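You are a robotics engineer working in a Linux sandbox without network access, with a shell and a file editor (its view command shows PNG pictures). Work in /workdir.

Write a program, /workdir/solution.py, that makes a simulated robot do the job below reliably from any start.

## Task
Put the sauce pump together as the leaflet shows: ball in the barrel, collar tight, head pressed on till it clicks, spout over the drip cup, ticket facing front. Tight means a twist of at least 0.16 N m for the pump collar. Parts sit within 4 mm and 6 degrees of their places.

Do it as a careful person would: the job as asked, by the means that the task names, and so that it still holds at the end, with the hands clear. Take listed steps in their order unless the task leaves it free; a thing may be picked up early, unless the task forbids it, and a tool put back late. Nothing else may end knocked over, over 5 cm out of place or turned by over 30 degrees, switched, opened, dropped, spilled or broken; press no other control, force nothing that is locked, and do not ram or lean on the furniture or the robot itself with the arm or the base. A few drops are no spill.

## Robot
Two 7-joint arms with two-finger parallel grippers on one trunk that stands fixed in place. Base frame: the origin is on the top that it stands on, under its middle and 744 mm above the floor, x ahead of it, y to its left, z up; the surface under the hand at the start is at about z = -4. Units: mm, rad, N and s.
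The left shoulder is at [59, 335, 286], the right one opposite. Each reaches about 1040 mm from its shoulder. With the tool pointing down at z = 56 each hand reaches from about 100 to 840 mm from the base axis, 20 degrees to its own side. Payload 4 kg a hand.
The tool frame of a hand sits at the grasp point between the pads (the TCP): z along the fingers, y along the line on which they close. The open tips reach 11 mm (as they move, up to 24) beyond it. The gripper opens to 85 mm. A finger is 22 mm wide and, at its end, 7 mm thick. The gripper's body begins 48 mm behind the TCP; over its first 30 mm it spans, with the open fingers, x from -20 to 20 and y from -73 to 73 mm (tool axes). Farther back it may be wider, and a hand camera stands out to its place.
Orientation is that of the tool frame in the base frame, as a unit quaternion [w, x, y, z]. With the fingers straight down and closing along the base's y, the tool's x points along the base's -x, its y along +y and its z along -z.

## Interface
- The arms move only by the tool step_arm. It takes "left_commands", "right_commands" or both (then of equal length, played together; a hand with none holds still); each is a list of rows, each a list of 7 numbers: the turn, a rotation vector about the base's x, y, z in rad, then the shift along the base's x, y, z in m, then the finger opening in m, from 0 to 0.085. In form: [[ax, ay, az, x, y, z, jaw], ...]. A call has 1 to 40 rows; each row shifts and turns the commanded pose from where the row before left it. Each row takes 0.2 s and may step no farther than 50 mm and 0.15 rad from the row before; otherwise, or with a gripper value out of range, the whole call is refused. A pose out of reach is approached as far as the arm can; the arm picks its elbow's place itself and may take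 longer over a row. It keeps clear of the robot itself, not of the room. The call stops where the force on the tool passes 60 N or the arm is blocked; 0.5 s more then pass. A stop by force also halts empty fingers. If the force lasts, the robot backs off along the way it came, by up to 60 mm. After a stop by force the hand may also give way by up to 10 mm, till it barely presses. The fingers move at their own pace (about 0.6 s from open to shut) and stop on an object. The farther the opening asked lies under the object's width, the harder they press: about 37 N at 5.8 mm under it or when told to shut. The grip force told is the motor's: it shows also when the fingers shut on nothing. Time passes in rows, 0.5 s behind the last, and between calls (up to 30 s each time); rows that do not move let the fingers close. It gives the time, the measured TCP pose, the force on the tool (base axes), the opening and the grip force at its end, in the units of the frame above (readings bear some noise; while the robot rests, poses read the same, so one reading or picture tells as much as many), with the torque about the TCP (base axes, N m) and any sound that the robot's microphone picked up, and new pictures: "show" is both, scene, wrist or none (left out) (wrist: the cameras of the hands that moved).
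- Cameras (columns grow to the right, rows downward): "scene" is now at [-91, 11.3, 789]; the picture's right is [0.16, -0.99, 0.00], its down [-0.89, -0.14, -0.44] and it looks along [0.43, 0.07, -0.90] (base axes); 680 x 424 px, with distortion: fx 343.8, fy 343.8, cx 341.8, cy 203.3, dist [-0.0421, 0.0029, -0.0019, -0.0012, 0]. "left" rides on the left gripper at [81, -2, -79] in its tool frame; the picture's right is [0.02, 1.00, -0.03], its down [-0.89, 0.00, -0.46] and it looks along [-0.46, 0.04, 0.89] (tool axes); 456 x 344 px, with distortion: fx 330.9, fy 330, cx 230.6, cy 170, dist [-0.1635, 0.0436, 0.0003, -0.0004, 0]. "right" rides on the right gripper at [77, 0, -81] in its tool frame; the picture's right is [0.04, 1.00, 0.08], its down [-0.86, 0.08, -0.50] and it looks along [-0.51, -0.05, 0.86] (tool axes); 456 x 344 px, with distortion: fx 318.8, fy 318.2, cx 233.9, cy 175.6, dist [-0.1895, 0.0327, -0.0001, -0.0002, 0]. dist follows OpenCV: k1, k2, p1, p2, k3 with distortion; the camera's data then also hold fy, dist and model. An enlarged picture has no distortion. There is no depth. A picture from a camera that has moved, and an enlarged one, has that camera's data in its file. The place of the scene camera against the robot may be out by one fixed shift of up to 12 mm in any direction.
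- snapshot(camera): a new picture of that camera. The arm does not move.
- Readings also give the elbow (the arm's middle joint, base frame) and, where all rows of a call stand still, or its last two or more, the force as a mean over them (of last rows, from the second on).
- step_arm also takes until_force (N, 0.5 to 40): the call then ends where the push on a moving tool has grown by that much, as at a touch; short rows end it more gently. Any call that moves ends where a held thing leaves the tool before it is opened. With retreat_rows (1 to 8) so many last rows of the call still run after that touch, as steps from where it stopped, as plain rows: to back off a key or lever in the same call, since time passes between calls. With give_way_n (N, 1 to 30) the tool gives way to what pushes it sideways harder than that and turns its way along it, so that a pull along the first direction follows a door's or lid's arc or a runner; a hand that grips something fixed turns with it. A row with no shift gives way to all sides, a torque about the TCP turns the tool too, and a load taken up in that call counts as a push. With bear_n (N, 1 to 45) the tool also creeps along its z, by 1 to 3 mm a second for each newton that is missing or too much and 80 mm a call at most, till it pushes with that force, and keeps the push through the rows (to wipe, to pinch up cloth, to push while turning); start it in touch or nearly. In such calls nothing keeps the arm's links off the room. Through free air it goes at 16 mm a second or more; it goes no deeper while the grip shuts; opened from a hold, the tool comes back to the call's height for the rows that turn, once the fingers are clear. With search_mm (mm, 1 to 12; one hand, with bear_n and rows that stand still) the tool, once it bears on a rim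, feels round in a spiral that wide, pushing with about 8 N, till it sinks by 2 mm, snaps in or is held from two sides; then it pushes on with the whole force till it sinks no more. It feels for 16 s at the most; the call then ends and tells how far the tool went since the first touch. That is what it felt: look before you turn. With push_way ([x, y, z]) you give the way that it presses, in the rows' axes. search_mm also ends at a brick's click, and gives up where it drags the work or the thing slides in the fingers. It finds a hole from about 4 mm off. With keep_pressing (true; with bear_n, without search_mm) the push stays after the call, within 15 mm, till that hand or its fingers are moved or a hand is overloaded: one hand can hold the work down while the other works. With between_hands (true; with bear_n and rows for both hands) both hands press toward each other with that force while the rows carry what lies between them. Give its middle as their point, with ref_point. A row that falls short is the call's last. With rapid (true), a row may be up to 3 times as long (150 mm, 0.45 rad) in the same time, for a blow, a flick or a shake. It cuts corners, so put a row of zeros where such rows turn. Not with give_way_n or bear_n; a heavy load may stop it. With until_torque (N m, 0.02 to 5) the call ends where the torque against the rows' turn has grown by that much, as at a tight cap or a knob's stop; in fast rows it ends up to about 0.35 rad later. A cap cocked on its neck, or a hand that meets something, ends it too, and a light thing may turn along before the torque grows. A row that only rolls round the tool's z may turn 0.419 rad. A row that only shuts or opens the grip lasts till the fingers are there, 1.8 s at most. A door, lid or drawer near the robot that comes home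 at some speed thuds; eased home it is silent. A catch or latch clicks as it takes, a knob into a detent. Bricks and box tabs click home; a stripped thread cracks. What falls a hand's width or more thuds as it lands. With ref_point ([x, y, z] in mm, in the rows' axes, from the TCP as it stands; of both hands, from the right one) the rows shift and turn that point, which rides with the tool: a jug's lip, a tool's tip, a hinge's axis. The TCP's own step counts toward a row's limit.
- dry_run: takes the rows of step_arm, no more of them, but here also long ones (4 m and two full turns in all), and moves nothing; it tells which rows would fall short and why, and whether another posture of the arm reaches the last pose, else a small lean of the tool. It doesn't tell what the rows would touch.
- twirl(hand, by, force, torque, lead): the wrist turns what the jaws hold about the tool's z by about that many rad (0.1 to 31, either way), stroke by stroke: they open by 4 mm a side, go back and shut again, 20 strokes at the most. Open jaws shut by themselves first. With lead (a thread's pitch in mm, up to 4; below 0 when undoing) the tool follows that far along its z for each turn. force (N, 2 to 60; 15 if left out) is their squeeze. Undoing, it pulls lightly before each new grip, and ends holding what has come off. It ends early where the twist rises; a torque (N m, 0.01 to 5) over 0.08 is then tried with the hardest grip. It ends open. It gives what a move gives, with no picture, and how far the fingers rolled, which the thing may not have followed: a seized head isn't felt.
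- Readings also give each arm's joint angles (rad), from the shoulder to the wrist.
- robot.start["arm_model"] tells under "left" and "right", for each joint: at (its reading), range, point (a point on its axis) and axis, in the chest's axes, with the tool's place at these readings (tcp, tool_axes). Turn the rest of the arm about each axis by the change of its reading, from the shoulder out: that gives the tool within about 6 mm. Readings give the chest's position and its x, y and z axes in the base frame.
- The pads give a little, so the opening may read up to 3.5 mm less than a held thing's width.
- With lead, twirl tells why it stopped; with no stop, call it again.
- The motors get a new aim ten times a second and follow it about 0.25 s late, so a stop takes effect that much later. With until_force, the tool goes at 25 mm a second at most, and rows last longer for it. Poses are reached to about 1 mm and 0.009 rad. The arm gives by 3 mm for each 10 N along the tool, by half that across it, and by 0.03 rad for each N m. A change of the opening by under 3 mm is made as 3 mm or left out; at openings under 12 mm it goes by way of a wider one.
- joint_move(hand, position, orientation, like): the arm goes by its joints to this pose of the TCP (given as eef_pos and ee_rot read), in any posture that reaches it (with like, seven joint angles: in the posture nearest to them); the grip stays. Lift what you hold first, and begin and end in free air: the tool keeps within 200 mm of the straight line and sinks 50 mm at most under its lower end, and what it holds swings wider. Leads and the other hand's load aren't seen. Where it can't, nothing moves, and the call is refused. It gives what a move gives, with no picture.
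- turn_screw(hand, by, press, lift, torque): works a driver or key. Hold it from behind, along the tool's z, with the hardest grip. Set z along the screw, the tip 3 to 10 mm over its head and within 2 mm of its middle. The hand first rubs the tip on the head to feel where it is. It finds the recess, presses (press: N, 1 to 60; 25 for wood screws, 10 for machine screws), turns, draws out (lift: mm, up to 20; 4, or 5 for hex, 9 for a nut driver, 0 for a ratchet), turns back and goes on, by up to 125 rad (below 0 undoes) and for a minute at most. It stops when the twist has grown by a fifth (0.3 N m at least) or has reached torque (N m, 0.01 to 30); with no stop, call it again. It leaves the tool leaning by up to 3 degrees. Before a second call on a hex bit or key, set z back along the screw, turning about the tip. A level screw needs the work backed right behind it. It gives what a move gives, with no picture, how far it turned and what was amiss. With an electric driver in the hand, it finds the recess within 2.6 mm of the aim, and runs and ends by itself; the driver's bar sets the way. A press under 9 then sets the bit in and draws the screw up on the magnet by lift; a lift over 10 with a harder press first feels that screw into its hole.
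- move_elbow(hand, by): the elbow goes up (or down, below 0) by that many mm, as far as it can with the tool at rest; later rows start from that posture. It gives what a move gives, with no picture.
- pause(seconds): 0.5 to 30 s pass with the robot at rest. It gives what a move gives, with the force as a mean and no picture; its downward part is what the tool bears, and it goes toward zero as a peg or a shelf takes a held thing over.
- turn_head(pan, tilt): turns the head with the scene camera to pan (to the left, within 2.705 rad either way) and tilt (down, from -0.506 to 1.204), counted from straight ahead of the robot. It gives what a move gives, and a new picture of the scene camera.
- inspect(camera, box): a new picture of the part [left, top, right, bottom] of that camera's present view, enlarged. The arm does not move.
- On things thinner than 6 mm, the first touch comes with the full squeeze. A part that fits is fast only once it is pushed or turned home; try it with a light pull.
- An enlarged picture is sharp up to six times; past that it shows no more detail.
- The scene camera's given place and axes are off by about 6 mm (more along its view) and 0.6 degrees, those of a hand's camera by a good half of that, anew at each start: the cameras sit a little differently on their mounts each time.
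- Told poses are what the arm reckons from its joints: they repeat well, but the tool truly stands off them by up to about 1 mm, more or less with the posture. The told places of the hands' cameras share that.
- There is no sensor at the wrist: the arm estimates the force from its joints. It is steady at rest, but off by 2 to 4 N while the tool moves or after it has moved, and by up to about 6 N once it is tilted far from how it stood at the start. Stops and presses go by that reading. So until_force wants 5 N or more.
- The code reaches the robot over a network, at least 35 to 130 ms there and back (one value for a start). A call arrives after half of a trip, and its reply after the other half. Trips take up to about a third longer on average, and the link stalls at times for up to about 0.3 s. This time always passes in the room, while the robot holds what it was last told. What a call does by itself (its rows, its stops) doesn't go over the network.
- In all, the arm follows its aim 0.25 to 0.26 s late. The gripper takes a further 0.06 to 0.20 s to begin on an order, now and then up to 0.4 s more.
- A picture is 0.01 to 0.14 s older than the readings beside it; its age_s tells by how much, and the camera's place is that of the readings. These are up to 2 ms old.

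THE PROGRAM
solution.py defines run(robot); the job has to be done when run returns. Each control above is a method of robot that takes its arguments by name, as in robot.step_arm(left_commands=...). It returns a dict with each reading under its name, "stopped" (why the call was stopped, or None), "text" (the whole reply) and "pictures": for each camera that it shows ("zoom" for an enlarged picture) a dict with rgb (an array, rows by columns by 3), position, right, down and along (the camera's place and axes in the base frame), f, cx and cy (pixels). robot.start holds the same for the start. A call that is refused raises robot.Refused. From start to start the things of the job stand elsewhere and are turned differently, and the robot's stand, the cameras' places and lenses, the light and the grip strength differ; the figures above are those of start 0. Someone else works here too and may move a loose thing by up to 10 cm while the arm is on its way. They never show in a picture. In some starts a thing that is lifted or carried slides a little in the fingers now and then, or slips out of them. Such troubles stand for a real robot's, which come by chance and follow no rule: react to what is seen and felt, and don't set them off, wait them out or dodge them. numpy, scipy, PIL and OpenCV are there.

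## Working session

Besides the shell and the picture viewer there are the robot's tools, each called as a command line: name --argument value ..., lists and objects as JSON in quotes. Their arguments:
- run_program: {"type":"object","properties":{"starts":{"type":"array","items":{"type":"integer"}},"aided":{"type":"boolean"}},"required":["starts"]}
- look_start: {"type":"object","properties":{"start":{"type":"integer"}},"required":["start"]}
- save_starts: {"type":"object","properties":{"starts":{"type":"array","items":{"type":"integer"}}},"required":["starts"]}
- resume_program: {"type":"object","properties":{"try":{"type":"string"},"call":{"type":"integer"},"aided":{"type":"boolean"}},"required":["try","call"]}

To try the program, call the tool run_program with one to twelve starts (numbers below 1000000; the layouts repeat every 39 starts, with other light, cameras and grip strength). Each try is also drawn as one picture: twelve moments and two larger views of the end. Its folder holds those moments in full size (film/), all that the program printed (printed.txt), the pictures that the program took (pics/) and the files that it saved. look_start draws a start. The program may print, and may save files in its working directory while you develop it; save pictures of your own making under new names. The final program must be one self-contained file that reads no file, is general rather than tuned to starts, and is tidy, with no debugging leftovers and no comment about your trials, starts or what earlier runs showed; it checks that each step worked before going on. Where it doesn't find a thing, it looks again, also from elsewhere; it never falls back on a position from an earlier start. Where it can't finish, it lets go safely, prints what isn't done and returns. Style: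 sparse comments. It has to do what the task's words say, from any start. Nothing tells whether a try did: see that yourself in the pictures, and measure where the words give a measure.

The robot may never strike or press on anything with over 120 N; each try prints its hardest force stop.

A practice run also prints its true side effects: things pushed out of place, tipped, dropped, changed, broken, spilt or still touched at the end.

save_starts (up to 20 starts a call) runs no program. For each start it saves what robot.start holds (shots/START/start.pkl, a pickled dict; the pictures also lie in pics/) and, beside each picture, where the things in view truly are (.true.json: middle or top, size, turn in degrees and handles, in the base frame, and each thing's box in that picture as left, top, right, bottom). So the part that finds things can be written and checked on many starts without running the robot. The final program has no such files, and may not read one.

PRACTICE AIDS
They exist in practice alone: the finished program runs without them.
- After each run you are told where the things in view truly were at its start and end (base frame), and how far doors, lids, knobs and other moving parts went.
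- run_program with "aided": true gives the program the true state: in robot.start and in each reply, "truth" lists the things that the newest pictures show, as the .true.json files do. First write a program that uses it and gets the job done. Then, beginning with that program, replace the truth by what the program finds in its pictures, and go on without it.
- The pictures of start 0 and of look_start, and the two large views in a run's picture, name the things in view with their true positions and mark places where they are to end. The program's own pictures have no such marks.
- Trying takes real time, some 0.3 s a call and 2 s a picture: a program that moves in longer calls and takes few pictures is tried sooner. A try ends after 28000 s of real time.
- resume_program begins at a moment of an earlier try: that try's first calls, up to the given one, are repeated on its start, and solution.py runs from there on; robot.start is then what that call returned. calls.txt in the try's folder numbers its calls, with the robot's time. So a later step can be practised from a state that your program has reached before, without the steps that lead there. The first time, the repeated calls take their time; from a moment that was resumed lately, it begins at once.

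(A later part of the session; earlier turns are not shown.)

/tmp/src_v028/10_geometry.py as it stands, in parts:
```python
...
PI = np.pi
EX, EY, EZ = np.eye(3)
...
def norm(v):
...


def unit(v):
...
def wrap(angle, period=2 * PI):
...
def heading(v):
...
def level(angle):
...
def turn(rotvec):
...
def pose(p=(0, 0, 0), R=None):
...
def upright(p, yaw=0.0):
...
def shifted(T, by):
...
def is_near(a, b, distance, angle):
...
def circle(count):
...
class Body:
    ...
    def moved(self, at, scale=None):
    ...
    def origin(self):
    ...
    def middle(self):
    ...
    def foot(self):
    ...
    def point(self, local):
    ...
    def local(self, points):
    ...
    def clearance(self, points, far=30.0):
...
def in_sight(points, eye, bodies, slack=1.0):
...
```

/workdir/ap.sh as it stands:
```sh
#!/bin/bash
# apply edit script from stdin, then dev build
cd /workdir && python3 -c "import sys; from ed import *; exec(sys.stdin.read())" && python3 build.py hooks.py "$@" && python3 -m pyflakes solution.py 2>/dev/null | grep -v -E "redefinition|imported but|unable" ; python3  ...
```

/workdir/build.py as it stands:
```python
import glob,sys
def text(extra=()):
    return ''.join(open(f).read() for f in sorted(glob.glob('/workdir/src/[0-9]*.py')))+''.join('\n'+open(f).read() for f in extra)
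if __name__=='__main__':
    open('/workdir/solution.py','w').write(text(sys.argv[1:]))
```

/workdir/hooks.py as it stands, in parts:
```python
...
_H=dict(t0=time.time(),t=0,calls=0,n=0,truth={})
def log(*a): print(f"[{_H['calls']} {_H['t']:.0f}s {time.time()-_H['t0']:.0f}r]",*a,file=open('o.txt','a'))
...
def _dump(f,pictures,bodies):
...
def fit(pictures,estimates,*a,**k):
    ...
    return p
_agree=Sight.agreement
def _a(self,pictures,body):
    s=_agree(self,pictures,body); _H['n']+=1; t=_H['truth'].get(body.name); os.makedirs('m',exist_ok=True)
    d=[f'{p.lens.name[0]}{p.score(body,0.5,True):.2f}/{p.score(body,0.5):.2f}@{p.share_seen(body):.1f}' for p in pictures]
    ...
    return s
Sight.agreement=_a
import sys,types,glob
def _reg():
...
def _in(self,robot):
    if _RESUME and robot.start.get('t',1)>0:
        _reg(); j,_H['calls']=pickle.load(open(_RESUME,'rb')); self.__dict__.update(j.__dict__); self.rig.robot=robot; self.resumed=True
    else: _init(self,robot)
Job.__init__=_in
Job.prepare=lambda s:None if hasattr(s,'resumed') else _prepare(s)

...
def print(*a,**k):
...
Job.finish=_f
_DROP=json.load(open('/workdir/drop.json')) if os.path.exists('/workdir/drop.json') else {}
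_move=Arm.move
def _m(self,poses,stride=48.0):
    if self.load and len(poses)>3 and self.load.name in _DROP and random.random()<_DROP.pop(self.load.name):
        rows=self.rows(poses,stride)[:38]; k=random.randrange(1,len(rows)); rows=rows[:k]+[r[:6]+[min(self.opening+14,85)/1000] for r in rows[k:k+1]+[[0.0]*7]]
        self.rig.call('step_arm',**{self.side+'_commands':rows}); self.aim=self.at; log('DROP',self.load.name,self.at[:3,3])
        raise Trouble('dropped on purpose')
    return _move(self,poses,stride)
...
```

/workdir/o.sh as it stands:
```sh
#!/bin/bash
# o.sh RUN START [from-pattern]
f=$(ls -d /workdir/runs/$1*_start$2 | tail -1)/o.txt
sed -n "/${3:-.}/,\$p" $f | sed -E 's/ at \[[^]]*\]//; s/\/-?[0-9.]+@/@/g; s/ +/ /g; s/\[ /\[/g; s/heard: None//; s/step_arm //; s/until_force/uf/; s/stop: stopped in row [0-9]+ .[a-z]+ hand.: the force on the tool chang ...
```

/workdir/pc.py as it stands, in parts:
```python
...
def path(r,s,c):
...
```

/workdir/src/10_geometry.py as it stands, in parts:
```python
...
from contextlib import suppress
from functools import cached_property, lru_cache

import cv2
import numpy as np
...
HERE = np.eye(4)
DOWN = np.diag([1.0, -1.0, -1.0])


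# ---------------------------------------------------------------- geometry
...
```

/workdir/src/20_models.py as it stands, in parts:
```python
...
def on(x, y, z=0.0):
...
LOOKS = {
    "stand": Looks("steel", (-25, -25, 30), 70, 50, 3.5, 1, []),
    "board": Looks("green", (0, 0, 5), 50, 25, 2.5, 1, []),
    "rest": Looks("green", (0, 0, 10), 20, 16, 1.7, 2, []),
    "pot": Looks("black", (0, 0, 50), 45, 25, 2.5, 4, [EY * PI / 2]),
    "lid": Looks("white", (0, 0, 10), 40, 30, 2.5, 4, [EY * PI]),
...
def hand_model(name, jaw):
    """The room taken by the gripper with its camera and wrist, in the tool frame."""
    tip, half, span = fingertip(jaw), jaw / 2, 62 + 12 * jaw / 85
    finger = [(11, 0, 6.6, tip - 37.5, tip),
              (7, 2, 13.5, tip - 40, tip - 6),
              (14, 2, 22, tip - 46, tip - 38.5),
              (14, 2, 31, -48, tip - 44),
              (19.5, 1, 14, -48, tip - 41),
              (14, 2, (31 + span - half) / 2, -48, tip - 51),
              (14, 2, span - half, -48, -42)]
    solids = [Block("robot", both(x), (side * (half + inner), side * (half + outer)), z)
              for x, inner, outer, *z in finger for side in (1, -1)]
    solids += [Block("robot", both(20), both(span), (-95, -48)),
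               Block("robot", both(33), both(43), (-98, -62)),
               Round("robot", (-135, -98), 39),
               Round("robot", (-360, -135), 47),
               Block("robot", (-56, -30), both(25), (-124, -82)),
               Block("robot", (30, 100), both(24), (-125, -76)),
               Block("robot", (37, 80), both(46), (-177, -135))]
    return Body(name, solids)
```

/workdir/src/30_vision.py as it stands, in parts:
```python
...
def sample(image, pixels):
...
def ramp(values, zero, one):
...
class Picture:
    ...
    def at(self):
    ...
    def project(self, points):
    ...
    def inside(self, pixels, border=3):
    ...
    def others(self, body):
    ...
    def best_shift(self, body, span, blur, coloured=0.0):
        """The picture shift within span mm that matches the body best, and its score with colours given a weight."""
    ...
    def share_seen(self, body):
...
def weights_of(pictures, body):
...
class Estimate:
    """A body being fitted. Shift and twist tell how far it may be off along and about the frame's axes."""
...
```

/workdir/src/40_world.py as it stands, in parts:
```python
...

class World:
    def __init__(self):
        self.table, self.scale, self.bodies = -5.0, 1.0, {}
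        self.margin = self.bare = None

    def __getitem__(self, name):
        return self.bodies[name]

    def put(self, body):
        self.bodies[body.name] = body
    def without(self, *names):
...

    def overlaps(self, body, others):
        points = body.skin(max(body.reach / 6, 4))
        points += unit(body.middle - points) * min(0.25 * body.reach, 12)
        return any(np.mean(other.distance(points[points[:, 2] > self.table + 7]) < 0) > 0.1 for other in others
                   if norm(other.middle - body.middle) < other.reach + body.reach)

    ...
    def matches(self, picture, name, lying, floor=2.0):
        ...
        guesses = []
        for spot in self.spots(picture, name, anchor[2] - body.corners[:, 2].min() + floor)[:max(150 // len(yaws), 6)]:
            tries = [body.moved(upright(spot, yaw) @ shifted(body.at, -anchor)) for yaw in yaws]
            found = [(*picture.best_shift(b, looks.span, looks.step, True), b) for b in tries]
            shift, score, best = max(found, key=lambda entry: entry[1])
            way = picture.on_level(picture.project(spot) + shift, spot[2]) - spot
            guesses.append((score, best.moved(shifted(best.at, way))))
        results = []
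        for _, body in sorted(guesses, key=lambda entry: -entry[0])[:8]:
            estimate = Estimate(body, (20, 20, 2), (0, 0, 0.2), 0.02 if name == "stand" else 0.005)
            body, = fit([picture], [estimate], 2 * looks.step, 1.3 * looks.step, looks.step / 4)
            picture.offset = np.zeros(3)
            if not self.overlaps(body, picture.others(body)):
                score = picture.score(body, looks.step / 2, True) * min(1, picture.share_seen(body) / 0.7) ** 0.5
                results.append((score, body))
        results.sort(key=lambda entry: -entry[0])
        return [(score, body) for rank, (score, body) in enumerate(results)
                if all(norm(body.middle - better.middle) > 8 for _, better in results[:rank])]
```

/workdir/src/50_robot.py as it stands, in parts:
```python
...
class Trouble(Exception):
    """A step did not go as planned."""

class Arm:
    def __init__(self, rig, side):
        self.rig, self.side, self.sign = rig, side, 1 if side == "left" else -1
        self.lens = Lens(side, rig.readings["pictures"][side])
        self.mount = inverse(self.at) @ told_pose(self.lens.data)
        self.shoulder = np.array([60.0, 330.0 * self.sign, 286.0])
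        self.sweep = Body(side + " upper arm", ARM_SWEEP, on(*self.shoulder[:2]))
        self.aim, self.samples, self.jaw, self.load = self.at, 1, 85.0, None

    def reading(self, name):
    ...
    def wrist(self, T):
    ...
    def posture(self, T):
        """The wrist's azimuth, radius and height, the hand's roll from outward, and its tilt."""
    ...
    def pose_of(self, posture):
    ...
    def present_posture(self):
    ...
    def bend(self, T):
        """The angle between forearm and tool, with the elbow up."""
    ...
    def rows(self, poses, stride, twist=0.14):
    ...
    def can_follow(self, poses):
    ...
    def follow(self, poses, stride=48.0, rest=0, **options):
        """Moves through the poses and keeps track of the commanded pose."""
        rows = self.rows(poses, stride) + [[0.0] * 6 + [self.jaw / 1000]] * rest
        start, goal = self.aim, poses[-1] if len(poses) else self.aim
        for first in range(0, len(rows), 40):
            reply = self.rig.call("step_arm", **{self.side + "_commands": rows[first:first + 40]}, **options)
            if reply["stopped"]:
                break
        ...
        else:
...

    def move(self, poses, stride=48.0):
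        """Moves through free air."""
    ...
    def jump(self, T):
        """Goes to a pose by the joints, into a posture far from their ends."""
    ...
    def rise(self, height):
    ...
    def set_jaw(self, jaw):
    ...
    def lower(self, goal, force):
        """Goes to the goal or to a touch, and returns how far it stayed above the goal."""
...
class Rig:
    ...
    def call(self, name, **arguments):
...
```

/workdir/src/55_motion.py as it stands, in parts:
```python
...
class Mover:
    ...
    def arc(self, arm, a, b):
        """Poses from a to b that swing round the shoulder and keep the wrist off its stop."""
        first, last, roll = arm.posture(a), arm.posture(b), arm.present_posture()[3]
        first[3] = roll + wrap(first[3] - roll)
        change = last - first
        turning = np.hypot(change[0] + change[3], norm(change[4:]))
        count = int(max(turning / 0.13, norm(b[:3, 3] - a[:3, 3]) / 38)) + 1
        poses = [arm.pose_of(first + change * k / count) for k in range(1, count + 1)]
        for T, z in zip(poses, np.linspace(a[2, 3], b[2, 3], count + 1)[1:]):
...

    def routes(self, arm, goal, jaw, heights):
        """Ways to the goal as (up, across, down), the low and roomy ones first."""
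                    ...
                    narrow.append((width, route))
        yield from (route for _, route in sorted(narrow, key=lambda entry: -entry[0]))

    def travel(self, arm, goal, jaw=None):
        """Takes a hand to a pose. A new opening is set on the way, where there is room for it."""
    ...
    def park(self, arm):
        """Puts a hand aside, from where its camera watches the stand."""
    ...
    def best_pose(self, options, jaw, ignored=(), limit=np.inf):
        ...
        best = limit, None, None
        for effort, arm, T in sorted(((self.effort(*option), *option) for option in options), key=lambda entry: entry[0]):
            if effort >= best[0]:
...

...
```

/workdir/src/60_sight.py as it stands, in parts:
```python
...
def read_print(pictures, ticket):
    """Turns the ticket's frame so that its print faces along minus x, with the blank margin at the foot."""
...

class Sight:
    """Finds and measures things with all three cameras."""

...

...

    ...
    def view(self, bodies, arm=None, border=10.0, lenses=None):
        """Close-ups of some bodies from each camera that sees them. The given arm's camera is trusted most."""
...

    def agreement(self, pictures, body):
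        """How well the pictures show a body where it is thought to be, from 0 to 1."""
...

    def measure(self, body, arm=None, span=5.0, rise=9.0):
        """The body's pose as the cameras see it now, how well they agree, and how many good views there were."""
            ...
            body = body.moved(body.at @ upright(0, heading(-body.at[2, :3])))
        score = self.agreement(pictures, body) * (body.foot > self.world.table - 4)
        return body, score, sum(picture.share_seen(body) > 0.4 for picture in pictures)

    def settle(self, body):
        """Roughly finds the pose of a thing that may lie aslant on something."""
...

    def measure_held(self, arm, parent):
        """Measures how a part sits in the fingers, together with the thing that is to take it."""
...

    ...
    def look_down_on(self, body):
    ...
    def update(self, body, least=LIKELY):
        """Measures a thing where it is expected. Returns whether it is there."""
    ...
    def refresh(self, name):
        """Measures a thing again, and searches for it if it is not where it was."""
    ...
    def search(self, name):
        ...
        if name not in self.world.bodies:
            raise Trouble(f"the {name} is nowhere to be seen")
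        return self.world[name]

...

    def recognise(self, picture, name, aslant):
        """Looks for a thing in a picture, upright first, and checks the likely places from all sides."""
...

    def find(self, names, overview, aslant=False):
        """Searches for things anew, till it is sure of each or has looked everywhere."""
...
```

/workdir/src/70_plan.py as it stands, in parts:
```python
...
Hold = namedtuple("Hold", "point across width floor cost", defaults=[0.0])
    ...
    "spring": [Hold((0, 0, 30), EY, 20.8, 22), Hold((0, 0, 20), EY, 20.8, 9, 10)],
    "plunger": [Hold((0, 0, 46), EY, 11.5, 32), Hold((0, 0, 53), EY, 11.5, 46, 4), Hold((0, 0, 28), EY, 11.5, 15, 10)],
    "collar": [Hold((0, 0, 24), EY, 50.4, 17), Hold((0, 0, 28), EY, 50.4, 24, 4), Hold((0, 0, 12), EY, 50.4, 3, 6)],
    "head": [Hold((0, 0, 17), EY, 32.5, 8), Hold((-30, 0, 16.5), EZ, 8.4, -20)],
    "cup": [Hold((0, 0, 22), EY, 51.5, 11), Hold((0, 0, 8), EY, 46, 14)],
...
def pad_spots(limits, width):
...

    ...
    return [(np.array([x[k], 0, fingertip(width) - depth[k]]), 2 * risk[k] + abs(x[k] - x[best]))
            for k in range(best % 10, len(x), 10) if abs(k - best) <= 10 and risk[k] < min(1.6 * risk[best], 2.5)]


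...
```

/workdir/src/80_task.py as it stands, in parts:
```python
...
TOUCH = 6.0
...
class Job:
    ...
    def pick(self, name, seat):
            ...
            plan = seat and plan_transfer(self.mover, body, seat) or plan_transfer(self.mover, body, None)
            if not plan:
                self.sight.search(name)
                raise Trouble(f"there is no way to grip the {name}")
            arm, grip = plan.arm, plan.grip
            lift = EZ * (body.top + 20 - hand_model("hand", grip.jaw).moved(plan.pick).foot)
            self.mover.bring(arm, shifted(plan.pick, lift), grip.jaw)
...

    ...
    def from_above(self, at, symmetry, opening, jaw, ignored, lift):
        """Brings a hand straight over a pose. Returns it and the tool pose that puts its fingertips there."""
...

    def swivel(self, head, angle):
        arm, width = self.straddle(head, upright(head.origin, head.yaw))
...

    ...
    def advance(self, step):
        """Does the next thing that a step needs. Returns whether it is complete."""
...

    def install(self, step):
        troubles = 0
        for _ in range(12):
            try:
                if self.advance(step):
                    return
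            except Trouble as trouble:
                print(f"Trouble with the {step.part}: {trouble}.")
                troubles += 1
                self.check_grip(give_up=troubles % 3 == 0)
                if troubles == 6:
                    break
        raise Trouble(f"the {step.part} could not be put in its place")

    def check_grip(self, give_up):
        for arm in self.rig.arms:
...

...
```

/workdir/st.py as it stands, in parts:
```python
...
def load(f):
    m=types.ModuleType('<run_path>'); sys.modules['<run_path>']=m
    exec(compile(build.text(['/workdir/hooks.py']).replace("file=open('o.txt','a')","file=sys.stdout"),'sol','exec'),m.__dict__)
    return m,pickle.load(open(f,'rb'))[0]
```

```bash
cd /workdir && ./ap.sh <<'EOF'
cut('60','def read_print','class Sight','''def read_print(pictures, ticket):
    """Turns the ticket's frame so that its print faces along minus x, with the blank margin at the foot."""
    backward = inverted = 0.0
    y, z = np.mgrid[-20:21:2, 16:41:2].reshape(2, -1)
    for picture in pictures:
        facing = unit(picture.eye - ticket.middle) @ ticket.at[:3, 0]
        face = ticket.point(np.c_[np.full(len(y), 2 * np.sign(facing)), y, z])
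        pixels = picture.project(face)
        seen = picture.inside(pixels) & in_sight(face, picture.eye, picture.others(ticket))
        if abs(facing) > 0.15 and seen.sum() > 80:
            light, top = sample(picture.image, pixels)[:, 1], seen & (z > 33)
            ink = light < 0.7 * np.percentile(light[seen], 85)
            printed = ramp(ink[seen].mean(), 0.03, 0.15)
            backward += facing * seen.mean() * (printed - 0.5)
            if top.sum() > 50:
                inverted += abs(facing) * printed * (0.5 - ramp(ink[top].mean(), 0.01, 0.08))
    if inverted > 0.15:
        ticket = ticket.moved(ticket.at @ pose(EZ * ticket.height, turn(EX * PI)))
    return ticket.moved(ticket.at @ upright(0, PI)) if backward > 0 else ticket


''')
cut('60','        def light(radius, z):','    def update','''        def light(radii, z):
            rings = np.vstack([circle(48) * radius + EZ * z for radius in radii])
            return sample(picture.image, picture.project(barrel.point(rings))).mean(1)

        dark, zones = 0.15 * np.median(light([16], 116)), {"ball": range(2, 6), "spring": range(6, 14)}
        return [name for name, radii in zones.items() if np.mean(light(radii, 75) < dark) < 0.43]

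''')
cut('55','    def travel','    def park(','''    def travel(self, arm, goal, jaw=None):
        """Takes a hand to a pose. A new opening is set on the way, where there is room for it."""
        jaw = arm.jaw if jaw is None else jaw
        if is_near(arm.aim, goal, 3, 0.03) and jaw == arm.jaw:
            return
        heights = max(arm.aim[2, 3], goal[2, 3]) + np.array([0, 15, 40, 70, 110, 150, 200, 260, 330])
        for up, across, down in itertools.islice(self.routes(arm, goal, jaw, heights), 4):
            route = up + across + down
            if arm.can_follow(route):
                if jaw != arm.jaw:
                    arm.move(up)
                    arm.set_jaw(jaw)
                    route = across + down
                return arm.move(route)
        for up, across, down in self.routes(arm, goal, jaw, [self.ALOFT]):
            arm.move(up)
            arm.set_jaw(jaw)
            for k in 0, len(across) // 3, 2 * len(across) // 3, len(across) - 1:
                if arm.jump(across[k]) and arm.can_follow(across[k:] + down):
                    return arm.move(across[k:] + down)
        raise Trouble(f"there is no clear way for the {arm.side} hand")

''')
sub('50','''        rows = self.rows(poses, 1e3, 1.5)
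''','''        rows = self.rows(poses[::-len(poses) // 20][::-1], 1e3, 1.5)
''')
cut('50','    def jump','    def rise','''    def jump(self, T):
        """Tries to go to a pose by the joints, into a posture far from their ends."""
        azimuth, _, _, roll, *_ = self.posture(T)
        with suppress(Trouble):
            self.rig.call("joint_move", hand=self.side, position=T[:3, 3].tolist(),
                          orientation=np.roll(Rotation.from_matrix(T[:3, :3]).as_quat(), 1).tolist(),
                          like=[-self.sign * azimuth, 0.4, 0, 1.3, 0, 1.4, -self.sign * roll])
        self.aim, self.samples = self.at, 1
        return is_near(self.at, T, 10, 0.06)

''')
EOF
echo /workdir/runs/030_start8/state_ticket.pkl > resume.txt
```

```text
(no output)
```

resume_program --try "030_start8" --call 404 --aided true

```text
start 8: the program ran to its end; ended at 590 s after 66 calls; force stops 0; side effects: none; picture: runs/031_start8/film.png
truly, at the start (base frame, mm): square sauce pot middle [403.0, 215.0, 42.0], turned 10.0 degrees; sauce pot lid middle [219.0, 4.0, 5.0], turned -80.0 degrees; pump barrel middle [481.0, -325.0, 62.0], turned 162.0 degrees; valve ball middle [415.0, -420.0, 3.0], turned 95.0 degrees; pump spring middle [297.0, -474.0, 8.0], turned 52.0 degrees; drip cup middle [190.0, -318.0, 3.0], turned -48.0 degrees; oyster sauce ticket middle [224.0, 160.0, 19.0], turned 136.0 degrees; pump collar middle [326.0, -371.0, 6.0], turned 15.0 degrees; pump head middle [457.0, -499.0, 4.0], turned -122.0 degrees; tasting cups carton middle [647.0, -573.0, 95.0], turned -29.0 degrees; draining board middle [456.0, -373.0, 13.0], turned -95.0 degrees; leaflet middle [649.0, -126.0, 117.0], turned -80.0 degrees
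truly, at the end (base frame, mm): square sauce pot middle [371.0, -127.0, 48.0], turned 4.0 degrees; sauce pot lid middle [371.0, -127.0, 108.0], turned -87.0 degrees; pump barrel middle [370.0, -126.0, 73.0], turned 163.0 degrees; valve ball middle [371.0, -126.0, 75.0], turned 87.0 degrees; pump plunger middle [371.0, -126.0, 153.0], turned -157.0 degrees; drip cup middle [277.0, -136.0, 9.0], turned 109.0 degrees; oyster sauce ticket middle [333.0, -233.0, 21.0], turned -84.0 degrees; pump collar middle [371.0, -127.0, 127.0], turned -102.0 degrees; pump head middle [330.0, -131.0, 195.0], turned -82.0 degrees; child shirts carton middle [449.0, 696.0, 86.0], turned -86.0 degrees; folded red t-shirt middle [1.0, 803.0, 42.0], turned -84.0 degrees
Trouble with the ticket: there is no way to grip the ticket.
Trouble with the ticket: the right hand did not arrive (out of reach).
```

```bash
cd /workdir && W=150 ./o.sh 031 8 | grep -v "DRY.*row 1[0-9], 1" | head -30; grep -A22 -E "^[0-9]+ (joint_move|step_arm)" runs/031_start8/texts.txt | grep -E "^[0-9]+ [js]|right_(eef|joint)" | cut -c1-80 | paste - - - | sed -E 's/right_//g; s/\{.hand.*position.:[^t]*\t//' | sed -n 1,22p
```

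```text
[404 0s 695r] STEP ticket
[404 0s 695r] miss ticket 409.0 -47.3 176.5
[404 0s 695r] plan ticket 0.4r NONE
[404 0s 696r] plan ticket 0.4r NONE
[424 516s 723r] m1 ticket 0.78 s0.86@0.8 l0.69@0.8 r0.79@0.7 tilt 0.1 err [-1.4 -0.6 0.6]
[424 516s 723r] PRINT Trouble with the ticket: there is no way to grip the ticket.
[424 516s 723r] miss ticket 407.2 -2.1 140.0
[424 516s 723r] plan ticket 0.0r right cost 3.4 grip 0.4 tilt 0 roll 1.1
[425 516s 724r] DRY right hand would fall short: row 9, 10, 11, 12, 13, 14 (row 9: joint 1 at its end (1 is at the shoulder); short by 96.0 mm and 0.3
[426 516s 724r] DRY right hand would fall short: row 9, 10, 11, 12, 13, 14, 15 (row 9: joint 1 at its end (1 is at the shoulder); short by 39.0 mm and
[428 516s 725r] DRY right hand would fall short: row 9, 10, 11, 12, 13, 14, 15, 16 (row 9: joint 1 at its end (1 is at the shoulder); short by 45.0 mm
[435 545s 746r] PRINT Trouble with the ticket: the right hand did not arrive (out of reach).
[435 545s 746r] miss ticket 407.2 -2.1 140.0
[435 545s 746r] plan ticket 0.1r right cost 7.9 grip 1.3 tilt 12 roll -2.1
[439 552s 755r] m2 ticket 0.88 l0.79@0.7 r0.94@0.7 tilt 0.3 err [-1. 0.4 0.8]
[441 556s 758r] right {'uf': 8.0} pos [220.1, 162.9, 51.3] F [-0.1, 1.3, 2.3] open 17.6 stop: 
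[448 568s 782r] m3 ticket 0.72 s0.80@0.7 l0.00@0.0 r0.55@0.5 tilt 0.9 err [-0.7 -0.3 1.5]
[448 568s 782r] slide [0.9 -0.4 1. ] [-0.2 -0.6 -0.1]
[452 570s 787r] m4 ticket 0.76 s0.83@0.7 l0.00@0.0 r0.59@0.5 tilt 0.2 err [-0.2 0.2 1.4]
[452 570s 787r] slide [-1.4 -0.1 -0.1] [0. -0.2 -0. ]
[454 574s 794r] right {'uf': 6} pos [333.9, -237.0, 54.3] F [0.0, 0.1, 2.8] open 3.9 TOUCH 
[458 577s 799r] m5 ticket 0.87 s0.72@0.6 r0.92@0.7 tilt 0.4 err [-1. 0.1 1.6]
[458 577s 799r] miss ticket 0.5 1.6 0.5
[462 588s 809r] STEP ticket
[464 588s 810r] m6 ticket 0.79 s0.84@0.7 r0.73@0.7 tilt 0.7 err [-0.3 0.9 -1.4]
[464 588s 810r] miss ticket 1.3 -1.5 0.8
[464 588s 810r] STEP cup
[467 588s 812r] m7 cup 0.70 s0.78@1.0 l0.62@0.8 r0.63@0.9 tilt 0.1 err [-0.9 -0.1 0.3]
[467 588s 812r] miss cup 1.0 0.1 0.1
[467 588s 812r] STEP head
406 step_arm {} t: 506.3	eef_pos: [230.3, -599.3, 350.5]	joint angles: [1.045, -0.559, 1.836, 1.51, 0.098, 1.724, -1.089]
407 step_arm {} t: 507.6	eef_pos: [230.2, -599.3, 350.5]	joint angles: [1.045, -0.559, 1.836, 1.51, 0.098, 1.724, -1.089]
408 step_arm {} t: 516.0	eef_pos: [230.3, -599.3, 350.5]	joint angles: [1.045, -0.559, 1.836, 1.51, 0.098, 1.724, -1.089]
429 step_arm {} t: 524.1	eef_pos: [230.4, -598.7, 470.0]	joint angles: [1.07, -0.609, 1.553, 1.162, 0.141, 2.047, -1.342]
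430 step_arm {} t: 525.0	eef_pos: [230.4, -598.8, 469.8]	joint angles: [1.072, -0.609, 1.553, 1.162, 0.141, 2.047, -1.342]
431 step_arm {} t: 526.6	eef_pos: [230.4, -598.7, 469.8]	joint angles: [1.07, -0.609, 1.553, 1.162, 0.141, 2.047, -1.342]
432 joint_move joint angles: [-1.726, 0.436, -0.969, 1.063, -0.075, 2.053, -0.995]
434 step_arm {} t: 542.7	eef_pos: [268.6, 144.4, 478.4]	joint angles: [1.192, 0.585, 0.136, 0.485, -0.089, 2.044, 1.087]
435 step_arm {} t: 544.8	eef_pos: [268.9, 144.0, 298.9]	joint angles: [1.223, 0.487, 0.12, 1.243, -0.061, 1.384, 1.101]
437 step_arm {} t: 552.1	eef_pos: [220.3, 161.7, 88.7]	joint angles: [1.761, 0.888, 0.747, 1.449, -0.412, 1.094, -1.759]
440 step_arm {} t: 553.7	eef_pos: [220.3, 163.2, 88.7]	joint angles: [1.768, 0.888, 0.75, 1.449, -0.407, 1.089, -1.759]
441 step_arm {'until_force': 8.0} t: 556.0	eef_pos: [220.1, 162.9, 51.3]	joint angles: [1.754, 0.944, 0.719, 1.471, -0.436, 1.014, -1.754]
442 step_arm {} t: 557.5	eef_pos: [220.3, 162.9, 52.2]	joint angles: [1.754, 0.942, 0.719, 1.471, -0.435, 1.014, -1.754]
443 step_arm {} t: 559.1	eef_pos: [219.7, 163.5, 88.8]	joint angles: [1.765, 0.888, 0.742, 1.447, -0.4, 1.087, -1.766]
445 step_arm {} t: 567.6	eef_pos: [332.2, -237.0, 78.0]	joint angles: [0.532, 0.435, 0.557, 2.379, -0.859, 0.583, 2.428]
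449 step_arm {} t: 570.0	eef_pos: [333.9, -237.7, 78.0]	joint angles: [0.51, 0.443, 0.552, 2.368, -0.86, 0.604, 2.445]
453 step_arm {} t: 572.1	eef_pos: [333.7, -237.7, 78.1]	joint angles: [0.51, 0.442, 0.552, 2.368, -0.86, 0.604, 2.445]
454 step_arm {'until_force': 6} t: 574.1	eef_pos: [333.9, -237.0, 54.3]	joint angles: [0.438, 0.51, 0.464, 2.388, -0.988, 0.536, 2.569]
455 step_arm {} t: 575.4	eef_pos: [333.9, -236.9, 54.2]	joint angles: [0.438, 0.51, 0.464, 2.388, -0.988, 0.534, 2.569]
456 step_arm {} t: 576.8	eef_pos: [334.1, -245.2, 90.2]	joint angles: [0.499, 0.403, 0.567, 2.356, -0.784, 0.632, 2.393]
460 step_arm {} t: 580.3	eef_pos: [333.9, -245.7, 360.7]	joint angles: [0.808, -0.11, 0.674, 1.792, -0.154, 1.435, 1.555]
461 step_arm {} t: 581.9	eef_pos: [334.0, -245.6, 360.5]	joint angles: [0.808, -0.11, 0.674, 1.792, -0.154, 1.435, 1.557]
```

```bash
cd /workdir && grep -A24 -E "^434 " runs/031_start8/texts.txt | grep -vE "^(left|right|chest|head)_? ?(eef|ee|force|torque|opening|grip|joint|elbow|position|axes|pan)" | cut -c1-500;  grep -A24 -E "^429 " runs/031_start8/texts.txt | grep -vE "^(left|right|chest|head)_? ?(eef|ee|force|torque|opening|grip|joint|elbow|position|axes|pan)" | cut -c1-500; cat runs/030*/texts.txt runs/029*/texts.txt | grep -vE "^([0-9]+ |(left|right|chest|head)_? ?(eef|ee|force|torque|opening|grip|joint|elbow|position|axes|pan))" | sed -E 's/-?[0-9.]+/N/g; s/left|right/H/g' | cut -c1-200 | sort | uniq -c | sort -rn | head -30
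```

```text
434 step_arm {} t: 542.7
right hand out of reach, approached as far as the arm can: row 32 (row 32: joint 6 at its end (1 is at the shoulder); short by 10.0 mm and 0.035 rad)
435 step_arm {} t: 544.8
429 step_arm {} t: 524.1
430 step_arm {} t: 525.0
   1114 H_mean force: [N, N, N]
     86 stopped in row N (H hand): the force on the tool changed by as much as was asked; the commanded pose now lies on the row's line, as far along as the tool got
     16 strokes: N
     16 fingers rolled: N
     11 stopped: the twist at the wrist rose to the torque asked for
      9 heard: snap
      7 stopped in row N (H hand): the held thing H the tool; the commanded pose is now the measured one
      2 heard: thud
      2 H hand out of reach, approached as far as the arm can: row N (row N: joint N at its end (N is at the shoulder); short by N mm and N rad)
      1 the H tool went since the first touch: [N, N, N]
```

```bash
cd /workdir && cat > probe2.py <<'EOF'
def _probe(self):
    s=self.world['stand']; wall=52.75*s.scale; rim=s.top; half=14
    base=s.at@on(0,0,rim-s.origin[2])
    arm,T0=self.from_above(base,4,2*half,2*half,[],30)
    for ang,ds in ((0,(4,8,10,12,14,17,20,23,26,29,32)),(PI/4,(10,13.5,15,17,20,23,26,29,32)),(PI/2,(9,12.5,15,18,21))):
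        n=T0[:3,1]; R=turn(EZ*ang*(1 if arm.posture(T0)[3]<0 else -1))@T0[:3,:3]; out=[]
        for d in ds:
            T=pose(T0[:3,3]+n*(wall-d)-R[:,1]*half,R)
            arm.move([shifted(T,8*EZ)],stride=15); 
            arm.lower(shifted(T,-62*EZ),6); p=arm.at[:3,3]; F=arm.reading('force')
            out.append((d,round(float(wall-(p+R[:,1]*arm.opening/2-T0[:3,3])@n),1),round(float(T[2,3]-p[2]),1),round(float(F@n),1),round(float(F[2]),1)))
            arm.move([shifted(T,8*EZ)],stride=15)
        log('PROBE',round(ang,2),arm.opening,out)
    arm.rise(30)
Job.assemble=_probe
EOF
./ap.sh probe2.py <<'EOF'
sub('50','''            if reply["stopped"]:
                break''','''            if reply["stopped"] or "out of reach" in reply["text"]:
                break''')
sub('50','''        return shifted(T, level(heading(wrist)) * (np.clip(norm(wrist[:2]), *limits) - norm(wrist[:2])))
''','''        outward = level(heading(wrist))
        T = shifted(T, outward * (np.clip(norm(wrist[:2]), *limits) - norm(wrist[:2])))
        return pose(T[:3, 3], turn(np.cross(outward, EZ) * max(self.bend(T) - BEND, 0)) @ T[:3, :3])
''')
sub('50','self.bend(T) < 1.97','self.bend(T) < BEND')
sub('20','REACH = 256, 720','REACH, BEND = (256, 720), 1.97')
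EOF
grep "STEP pot" runs/030_start14/o.txt; echo /workdir/runs/030_start14/state_pot.pkl > resume.txt
```

```text
[110 105s 181r] STEP pot
```

resume_program --try "030_start14" --call 110

```text
start 14: the program ran to its end; ended at 252 s after 83 calls; force stops 0; side effects: none; picture: runs/032_start14/film.png
truly, at the start (base frame, mm): square sauce pot middle [471.0, 461.0, 42.0], turned 2.0 degrees; sauce pot lid middle [327.0, 324.0, 7.0], turned -172.0 degrees; pump barrel middle [411.0, -74.0, 61.0], turned -145.0 degrees; valve ball middle [368.0, -147.0, 5.0], turned -68.0 degrees; pump spring middle [495.0, 11.0, 10.0], turned 70.0 degrees; pump plunger middle [460.0, -214.0, 1.0], turned -127.0 degrees; drip cup middle [196.0, -164.0, 5.0], turned 130.0 degrees; oyster sauce ticket middle [209.0, 407.0, 20.0], turned 87.0 degrees; pump collar middle [169.0, 29.0, 8.0], turned 36.0 degrees; pump head middle [293.0, -290.0, 6.0], turned -95.0 degrees; leaflet middle [645.0, 145.0, 119.0], turned -84.0 degrees; draining board middle [390.0, -103.0, 14.0], turned -68.0 degrees; tasting cups carton middle [622.0, -347.0, 99.0], turned -55.0 degrees; tasting cups carton middle [622.0, 588.0, 99.0], turned -62.0 degrees; ticket rest middle [209.0, 407.0, 0.0], turned -93.0 degrees
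truly, at the end (base frame, mm): square sauce pot middle [471.0, 461.0, 42.0], turned 2.0 degrees; sauce pot lid middle [327.0, 324.0, 7.0], turned -172.0 degrees; pump barrel middle [411.0, -74.0, 61.0], turned -145.0 degrees; pump spring middle [495.0, 11.0, 10.0], turned 70.0 degrees; pump plunger middle [460.0, -214.0, 1.0], turned -127.0 degrees; drip cup middle [196.0, -164.0, 5.0], turned 130.0 degrees; oyster sauce ticket middle [209.0, 407.0, 20.0], turned 87.0 degrees; pump collar middle [169.0, 29.0, 8.0], turned 36.0 degrees; pump head middle [293.0, -290.0, 6.0], turned -95.0 degrees; ticket rest middle [209.0, 407.0, 0.0], turned -93.0 degrees
```

```bash
cd /workdir && grep -E "PROBE|PRINT" runs/032*/o.txt
```

```text
[146 167s 166r] PROBE 0 27.5 [(4, 4.9, -0.7, -1.8, 1.4), (8, 8.3, 4.6, 0.2, 2.5), (10, 10.4, 4.8, 0.4, 1.5), (12, 14.1, 10.9, -2.0, 0.6), (14, 15.5, 37.7, -2.5, 1.0), (17, 17.6, 39.0, 0.1, 1.5), (20, 21.2, 41.1, 0.5, 2.0), (23, 23.9, 42.2, -0.2, 1.9), (26, 27.2, 44.1, -1.1, 2.0), (29, 30.2, 46.3, -0.9, 2.5), (32, 34.9, 54.6, -2.7, 2.1)]
[173 214s 214r] PROBE 0.79 27.5 [(10, 9.9, -1.2, 0.6, 1.3), (13.5, 15.1, 10.6, -3.0, -0.8), (15, 15.6, 31.4, -0.2, 1.1), (17, 17.5, 39.6, -1.3, 1.8), (20, 21.0, 42.2, -0.7, 0.9), (23, 23.4, 43.5, 0.2, 1.0), (26, 27.0, 43.9, 1.0, 2.4), (29, 31.0, 48.1, -2.8, 2.0), (32, 32.8, 53.1, -0.7, 0.8)]
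[188 241s 239r] PROBE 1.57 27.5 [(9, 9.0, -1.3, 0.9, 1.8), (12.5, 13.9, 42.2, -1.4, 1.5), (15, 15.3, 42.0, 0.8, 1.2), (18, 18.6, 42.1, 1.2, 1.5), (21, 22.0, 42.3, 0.0, 1.9)]
```

```bash
cd /workdir && python3 - <<'EOF'
s=open('hooks.py').read()
s=s.replace("self.rig.robot=robot; self.resumed=True","""self.rig.robot=robot; self.resumed=True
        self.rig.readings.update({k:v for k,v in robot.pause(seconds=0.5).items()})
        for a in self.rig.arms:
            if not is_near(a.aim,a.at,3,0.03): a.aim,a.jaw=a.at,min(max(a.opening,0),85.0)""")
s=s.replace("""_DROP=json.load(open('/workdir/drop.json')) if os.path.exists('/workdir/drop.json') else {}
""","""_DROP=json.load(open('/workdir/drop.json')) if os.path.exists('/workdir/drop.json') else {}
random=random.Random(os.urandom(8))
_settle=settle
def settle(pictures,guess):
    _H['s']=_H.get('s',0)+1; os.makedirs('m',exist_ok=True); _dump(f"m/s{_H['s']}.pkl",pictures,[guess]); t=time.process_time()
    b=_settle(pictures,guess); log(f"settle s{_H['s']} {time.process_time()-t:.0f}cpu",len(pictures)); return b
""")
open('hooks.py','w').write(s)
EOF
./ap.sh <<'EOF'
sub('20','''              (14, 2, 22, tip - 46, tip - 38.5),
              (14, 2, 31, -48, tip - 44),
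''','''              (12, 2, 21, tip - 46, tip - 38.5),
              (12, 2, 28, -48, tip - 42.5),
              (12, 2, 32, -48, tip - 47.5),
''')
sub('70','''    "plunger": [Hold((0, 0, 46), EY, 11.5, 32), Hold((0, 0, 53), EY, 11.5, 46, 4), Hold((0, 0, 28), EY, 11.5, 15, 10)],
    "collar": [Hold((0, 0, 24), EY, 50.4, 17), Hold((0, 0, 28), EY, 50.4, 24, 4), Hold((0, 0, 12), EY, 50.4, 3, 6)],
''','''    "plunger": [Hold((0, 0, 46), EY, 11.5, 32), Hold((0, 0, 53), EY, 11.5, 46, 4), Hold((0, 0, 28), EY, 11.5, 15, 10),
                Hold((0, 0, 63), EY, 8.5, 57.5, 10)],
    "collar": [Hold((0, 0, 24), EY, 50.4, 17), Hold((0, 0, 29), EY, 50.4, 26.5, 6), Hold((0, 0, 12), EY, 50.4, 3, 6)],
''')
sub('70','''            for k in range(best % 10, len(x), 10) if abs(k - best) <= 10 and risk[k] < min(1.6 * risk[best], 2.5)]''',
'''            for k in best + np.array([0, -8, 8, -15, 15]) if 0 <= k < len(x) and risk[k] < min(risk[best] + 0.25, 2.5)]''')
cut('60','    def settle(self','    def measure_held','')
sub('60','''class Sight:
''','''def agreement(pictures, body):
    """How well the pictures show a body where it is thought to be, from 0 to 1."""
    return weights_of(pictures, body) @ [picture.score(body, 0.5, 0.85) for picture in pictures]


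def settle(pictures, guess):
    """The pose of a thing that lies near a guess and may be tilted in any way."""
    span, blur, weights = 12 + 0.4 * guess.reach, 1 + guess.reach / 25, weights_of(pictures, guess) + 0.2
    centred = pose(-guess.scale * guess.local(guess.middle))
    turns = Rotation.random(2400 // (LOOKS[guess.name].symmetry or 4), 0).as_matrix()
    tries = sorted((guess.moved(pose(guess.middle, R) @ centred) for R in turns),
                   key=lambda body: -weights @ [picture.best_shift(body, span, blur, 0.85)[1] for picture in pictures])
    for count, span, width in (30, span, 2 * blur), (8, 2 * blur, blur):
        tries = [fit(pictures, [Estimate(body, span, 0.2, 0.001, pose(body.middle))], span, width, width / 4)[0]
                 for body in tries[:count]]
        tries.sort(key=lambda body: -weights @ [p.score(body, width / 4, 0.85) * p.share_seen(body) ** 0.5 for p in pictures])
    return tries[0]


class Sight:
''')
cut('60','    def agreement(self','    def measure(self','')
import re
p='/workdir/src/60_sight.py'; t=open(p).read(); open(p,'w').write(t.replace('self.agreement(','agreement('))
cut('60','    def recognise','    def find','''    def verify(self, guess, least):
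        """Measures a thing where it may be, from near by if in doubt. Returns the score and the body."""
        body, score, views = self.measure(guess)
        if score > max(least, self.LIKELY) and (views < 2 or score < self.SURE):
            with suppress(Trouble):
                body, score, views = self.look_down_on(body)
        return score * (views > 0), body

    def recognise(self, picture, name, aslant):
        """Looks for a thing in a picture, upright first, and checks the likely places from all sides."""
        best, places, enough = (0.0, None), [], self.CLEAR if aslant else self.SURE
        for lying in [0 * EZ] + LOOKS[name].lying:
            matches = self.world.matches(picture, name, lying) if best[0] < enough else []
            places += matches
            for score, guess in matches[:3]:
                if score > max(0.17, 0.55 * matches[0][0]):
                    best = max(best, self.verify(guess, best[0]), key=first)
        places += [best] if best[0] > self.LIKELY else []
        for score, guess in distinct(places, 50)[:2] if aslant else ():
            if best[0] < enough and score > 0.1:
                pictures = self.view([guess], None, 15 + 0.6 * guess.reach)
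                score, body = self.verify(settle(pictures, guess), best[0]) if pictures else best
                best, enough = (score, body) if score > best[0] + 0.05 else best, self.SURE
        return best

''')
sub('40','''        results.sort(key=lambda entry: -entry[0])
        return [(score, body) for rank, (score, body) in enumerate(results)
                if all(norm(body.middle - better.middle) > 8 for _, better in results[:rank])]
''','''        return distinct(results, 8)
''')
sub('40','''class World:
''','''def distinct(finds, spacing):
    """Of some (score, body) pairs, those that have no better one near by, best first."""
    finds = sorted(finds, key=first, reverse=True)
    return [(score, body) for rank, (score, body) in enumerate(finds)
            if all(norm(body.middle - better.middle) > spacing for _, better in finds[:rank])]


class World:
''')
sub('10','''from functools import cached_property, lru_cache
''','''from functools import cached_property, lru_cache
from operator import itemgetter
''')
sub('10','''DOWN = np.diag([1.0, -1.0, -1.0])
''','''DOWN = np.diag([1.0, -1.0, -1.0])
first = itemgetter(0)
''')
sub('40','sorted(guesses, key=lambda entry: -entry[0])','sorted(guesses, key=first, reverse=True)')
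sub('55','sorted(narrow, key=lambda entry: -entry[0])','sorted(narrow, key=first, reverse=True)')
sub('55','for option in options), key=lambda entry: entry[0])','for option in options), key=first)')
cut('55','        first, last, roll','        turning =','''        start, end, roll = arm.posture(a), arm.posture(b), arm.present_posture()[3]
        start[3] = roll + wrap(start[3] - roll)
        change = end - start
''')
sub('55','arm.pose_of(first + change','arm.pose_of(start + change')
sub('50','for first in range(0, len(rows), 40):','for k in range(0, len(rows), 40):')
sub('50','rows[first:first + 40]','rows[k:k + 40]')
sub('80','''            if not plan:
                self.sight.search(name)
                raise Trouble(f"there is no way to grip the {name}")
''','''            if not plan:
                if is_near(self.sight.refresh(name).at, body.at, 4, 0.5):
                    self.drag(self.world[name])
                raise Trouble(f"there was no way to grip the {name}")
''')
sub('80','''    def swivel(self''','''    def drag(self, body):
        """Slides a part under the shut fingertips to where there is more room round it."""
        way = self.world.way_out(body, self.rig.fixtures)
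        arm, T = self.from_above(pose((*body.middle[:2], body.top)), 0, 0, 0, [body.name], 15)
        arm.lower(shifted(T, EZ * (body.foot - body.top)), TOUCH)
        try:
            arm.follow([shifted(arm.aim, way)], stride=3, bear_n=TOUCH)
        finally:
            arm.move([shifted(T, way + 15 * EZ)], stride=15)
        self.world.put(body.moved(shifted(body.at, way)))
        self.mover.park(arm)
        self.sight.refresh(body.name)

    def swivel(self''')
sub('80','''        try:
            arm.follow([shifted(arm.aim, way)], stride=3, bear_n=TOUCH)
        finally:
            arm.move([shifted(T, way + 15 * EZ)], stride=15)
''','''        arm.follow([shifted(arm.aim, way)], stride=3, bear_n=TOUCH)
        arm.rise(15 + (T - arm.aim)[2, 3])
''')
sub('40','''    def overlaps(self''','''    def way_out(self, body, fixtures):
        """A level shift that takes a body away from the things round it."""
        points = np.vstack([other.cloud for other in self.without(body.name) + fixtures])
        points, way = points[points[:, 2] > body.foot + 2], np.zeros(3)
        for _ in range(25):
            way = max([way, *(way + 2 * circle(16))], key=lambda shift: body.clearance(points - shift, 45))
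        return way

    def overlaps(self''')
cut('80','    def install','    def check_grip','''    def install(self, step):
        troubles = []
        for _ in range(14):
            try:
                if self.advance(step):
                    return
            except Trouble as trouble:
                print(f"Trouble with the {step.part}: {trouble}.")
                troubles.append(str(trouble))
                self.check_grip(give_up=len(troubles) % 3 == 0)
                if troubles.count(troubles[-1]) == (2 if isinstance(trouble, Missing) else 4):
                    break
        raise Trouble(f"the {step.part} could not be put in its place")

''')
sub('50','''class Arm:
''','''class Missing(Trouble):
    """A thing was not found although the cameras looked everywhere."""


class Arm:
''')
sub('60','raise Trouble(f"the {name} is nowhere','raise Missing(f"the {name} is nowhere')
EOF
python3 - <<'EOF'
s=open('/workdir/hooks.py').read()
s=s.replace("_agree=Sight.agreement\ndef _a(self,pictures,body):\n    s=_agree(self,pictures,body)","_agree=agreement\ndef agreement(pictures,body):\n    s=_agree(pictures,body)").replace("Sight.agreement=_a\n","")
open('/workdir/hooks.py','w').write(s)
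EOF
echo | ./ap.sh; echo /workdir/runs/030_start6/state_pot.pkl > resume.txt
```

```text
(no output)
```

resume_program --try "030_start6" --call 140 --aided true

```text
start 6: the program ran to its end; ended at 726 s after 492 calls; force stops 0; side effects: none; picture: runs/033_start6/film.png
truly, at the start (base frame, mm): square sauce pot middle [669.0, 129.0, 44.0], turned -102.0 degrees; sauce pot lid middle [389.0, 341.0, 7.0], turned 119.0 degrees; pump barrel middle [289.0, -74.0, 64.0], turned 73.0 degrees; valve ball middle [191.0, -40.0, 5.0], turned -84.0 degrees; pump spring middle [374.0, 200.0, 16.0], turned -114.0 degrees; pump plunger middle [340.0, -112.0, 27.0], turned -41.0 degrees; drip cup middle [113.0, -117.0, 6.0], turned -117.0 degrees; oyster sauce ticket middle [670.0, 355.0, 21.0], turned 88.0 degrees; pump collar middle [143.0, 40.0, 8.0], turned -94.0 degrees; pump head middle [218.0, -224.0, 6.0], turned -167.0 degrees; leaflet middle [517.0, -143.0, 128.0], turned -123.0 degrees; ticket rest middle [670.0, 355.0, 0.0], turned -92.0 degrees; draining board middle [250.0, -57.0, 15.0], turned -137.0 degrees; tasting cups carton middle [291.0, -434.0, 95.0], turned -119.0 degrees; tasting cups carton middle [858.0, 279.0, 95.0], turned -154.0 degrees
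truly, at the end (base frame, mm): square sauce pot middle [399.0, 114.0, 50.0], turned -42.0 degrees; sauce pot lid middle [399.0, 113.0, 110.0], turned 48.0 degrees; pump spring middle [399.0, 114.0, 103.0], turned 110.0 degrees; pump plunger middle [400.0, 113.0, 155.0], turned -174.0 degrees; drip cup middle [326.0, 176.0, 12.0], turned 38.0 degrees; oyster sauce ticket middle [668.0, 357.0, 21.0], turned 88.0 degrees; pump collar middle [399.0, 113.0, 129.0], turned 51.0 degrees; pump head middle [374.0, 134.0, 215.0], turned -129.0 degrees; tasting cups carton middle [291.0, -434.0, 95.0], turned -119.0 degrees
Trouble with the pot: there was no way to grip the pot.
Trouble with the pot: there was no way to grip the pot.
Trouble with the cup: there is no clear way for the right hand.
Trouble with the ticket: there was no way to grip the ticket.
Trouble with the ticket: there was no way to grip the ticket.
Trouble with the ticket: there was no way to grip the ticket.
Trouble with the ticket: there was no way to grip the ticket.
Stopped because the ticket could not be put in its place. Not done: ticket.
```

```bash
cd /workdir && W=140 ./o.sh 033 6 | sed '/STEP lid/,$d' | grep -vE " m[0-9]+ pot -?0\.[01]"; W=200 ./o.sh 033 6 "STEP cup" | grep -v -E "slide|uf" | head -24; grep -c . runs/033_start6/o.txt; grep -E "miss head" runs/033_start6/o.txt
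```

```text
[115 0s 137r] STEP pot
[115 0s 137r] miss pot 270.8 -5.6 27.8
[124 0s 144r] plan pot 0.0r left cost 1.1 grip 0.3 tilt 0 roll -1.5
[167 151s 210r] settle s1 19cpu 3
[170 151s 227r] m7 pot 0.42 s0.37@0.9 l0.17@0.8 r0.70@0.7 tilt 134.3 err [-0.6 -3.9 -0.6]
[175 184s 234r] m8 pot 0.57 s0.36@0.9 l0.62@0.9 r0.78@0.8 tilt 135.5 err [-0.4 -0.7 -3.3]
[175 184s 234r] plan pot 0.0r NONE
[175 184s 234r] plan pot 0.0r NONE
[178 184s 237r] m9 pot 0.54 s0.33@0.9 l0.64@0.9 r0.68@0.8 tilt 135.2 err [1.3 -0.5 -1.3]
[182 192s 244r] left {'uf': 6.0} pos [518.9, 53.1, 170.7] F [0.6, 0.6, 1.0] open 0.0 TOUCH 
[183 193s 246r] left {'bear_n': 6.0} pos [525.7, 53.3, 167.0] F [0.2, 0.8, 3.2] open 0.0 stop: 
[191 203s 258r] m10 pot 0.45 s0.32@0.9 l0.21@0.8 r0.75@0.8 tilt 135.4 err [0.5 -3.5 1.8]
[191 203s 258r] PRINT Trouble with the pot: there was no way to grip the pot.
[191 203s 258r] miss pot 171.3 -63.9 135.4
[200 203s 264r] plan pot 0.0r NONE
[200 203s 264r] plan pot 0.0r NONE
[203 203s 266r] m11 pot 0.41 s0.34@0.9 l0.15@0.8 r0.77@0.6 tilt 135.2 err [0.2 -4. 1.8]
[207 216s 279r] left {'uf': 6.0} pos [518.6, 47.6, 149.9] F [0.2, 1.5, 0.6] open 0.0 TOUCH 
[208 216s 280r] left {'bear_n': 6.0} pos [516.5, 48.9, 148.7] F [-0.1, 0.9, 2.0] open 0.0 stop: 
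[239 240s 319r] m14 pot 0.86 s0.82@0.8 l0.88@0.8 r0.88@0.8 tilt 0.0 err [0.3 -0.5 -0.2]
[239 240s 319r] PRINT Trouble with the pot: there was no way to grip the pot.
[239 240s 319r] miss pot 130.8 -5.5 13.8
[248 240s 326r] plan pot 0.0r left cost 2.1 grip 0.3 tilt 0 roll 0.0
[254 251s 335r] m15 pot 0.82 s0.79@0.7 l0.79@0.7 r0.86@0.8 tilt 0.2 err [0.5 0.9 -0.1]
[256 255s 339r] left {'uf': 8.0} pos [532.1, 89.4, 98.0] F [0.2, 1.3, 0.8] open 16.8 stop: 
[263 262s 352r] m16 pot 0.83 s0.85@0.9 l0.79@0.5 r0.83@0.9 tilt 0.1 err [0.5 0.1 -0.2]
[263 262s 352r] slide [-0.1 -0.1 0.3] [-0. -0.1 -0.1]
[265 269s 361r] left {'uf': 6} pos [431.0, 151.0, 104.1] F [-0.4, 1.7, 3.1] open 2.8 TOUCH 
[270 272s 367r] m17 pot 0.84 s0.86@0.6 l0.74@0.7 r0.90@0.7 tilt 0.1 err [0.4 0.2 -1. ]
[270 272s 367r] miss pot 0.5 -0.3 0.1
[536 614s 929r] STEP cup
[536 614s 929r] miss cup 362.0 -5.1 0.1
[537 614s 940r] plan cup 9.9r right cost 8.8 grip 5.7 tilt 36 roll -0.6
[547 641s 962r] m48 cup 0.74 s0.82@0.8 l0.69@0.9 r0.67@1.0 tilt 0.3 err [-0.5 -0.1 0.1]
[551 647s 973r] PRINT Trouble with the cup: there is no clear way for the right hand.
[557 662s 993r] m49 cup 0.74 s0.00@0.0 l0.68@0.4 r0.74@1.0 tilt 0.7 err [-0.8 0.2 1.5]
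[563 668s 1000r] m50 cup 0.76 l0.78@0.7 r0.75@0.9 tilt 0.2 err [0.5 -0.8 -0.4]
[563 668s 1000r] miss cup 2.3 0.4 0.2
[563 668s 1000r] STEP ticket
[563 668s 1000r] miss ticket 472.8 -51.1 179.5
[563 668s 1001r] plan ticket 0.4r NONE
[563 668s 1001r] plan ticket 0.4r NONE
[566 668s 1003r] m51 ticket 0.75 s0.80@0.7 l0.71@0.8 r0.00@0.1 tilt 179.8 err [0.4 0.4 -0.8]
[566 668s 1003r] PRINT Trouble with the ticket: there was no way to grip the ticket.
[566 668s 1003r] miss ticket 473.2 -47.4 179.8
[566 668s 1004r] plan ticket 0.4r NONE
[566 668s 1004r] plan ticket 0.4r NONE
[569 668s 1006r] m52 ticket 0.73 s0.81@0.7 l0.67@0.8 r0.00@0.1 tilt 179.6 err [0.2 0.4 -0.6]
[569 668s 1006r] PRINT Trouble with the ticket: there was no way to grip the ticket.
[569 668s 1006r] miss ticket 473.0 -47.2 180.0
[569 668s 1007r] plan ticket 0.4r NONE
[569 668s 1007r] plan ticket 0.4r NONE
[572 668s 1009r] m53 ticket 0.74 s0.79@0.7 l0.71@0.8 r0.00@0.1 tilt 179.6 err [0.3 0.4 -0.6]
[581 695s 1030r] left {'bear_n': 6.0} pos [668.7, 355.9, 67.0] F [1.6, -0.8, 3.3] open 0.0 stop: 
172
[486 552s 823r] miss head 417.0 -187.1 37.3
[523 598s 892r] miss head 8.6 2.1 3.3
[536 614s 929r] miss head 6.5 3.0 2.9
```

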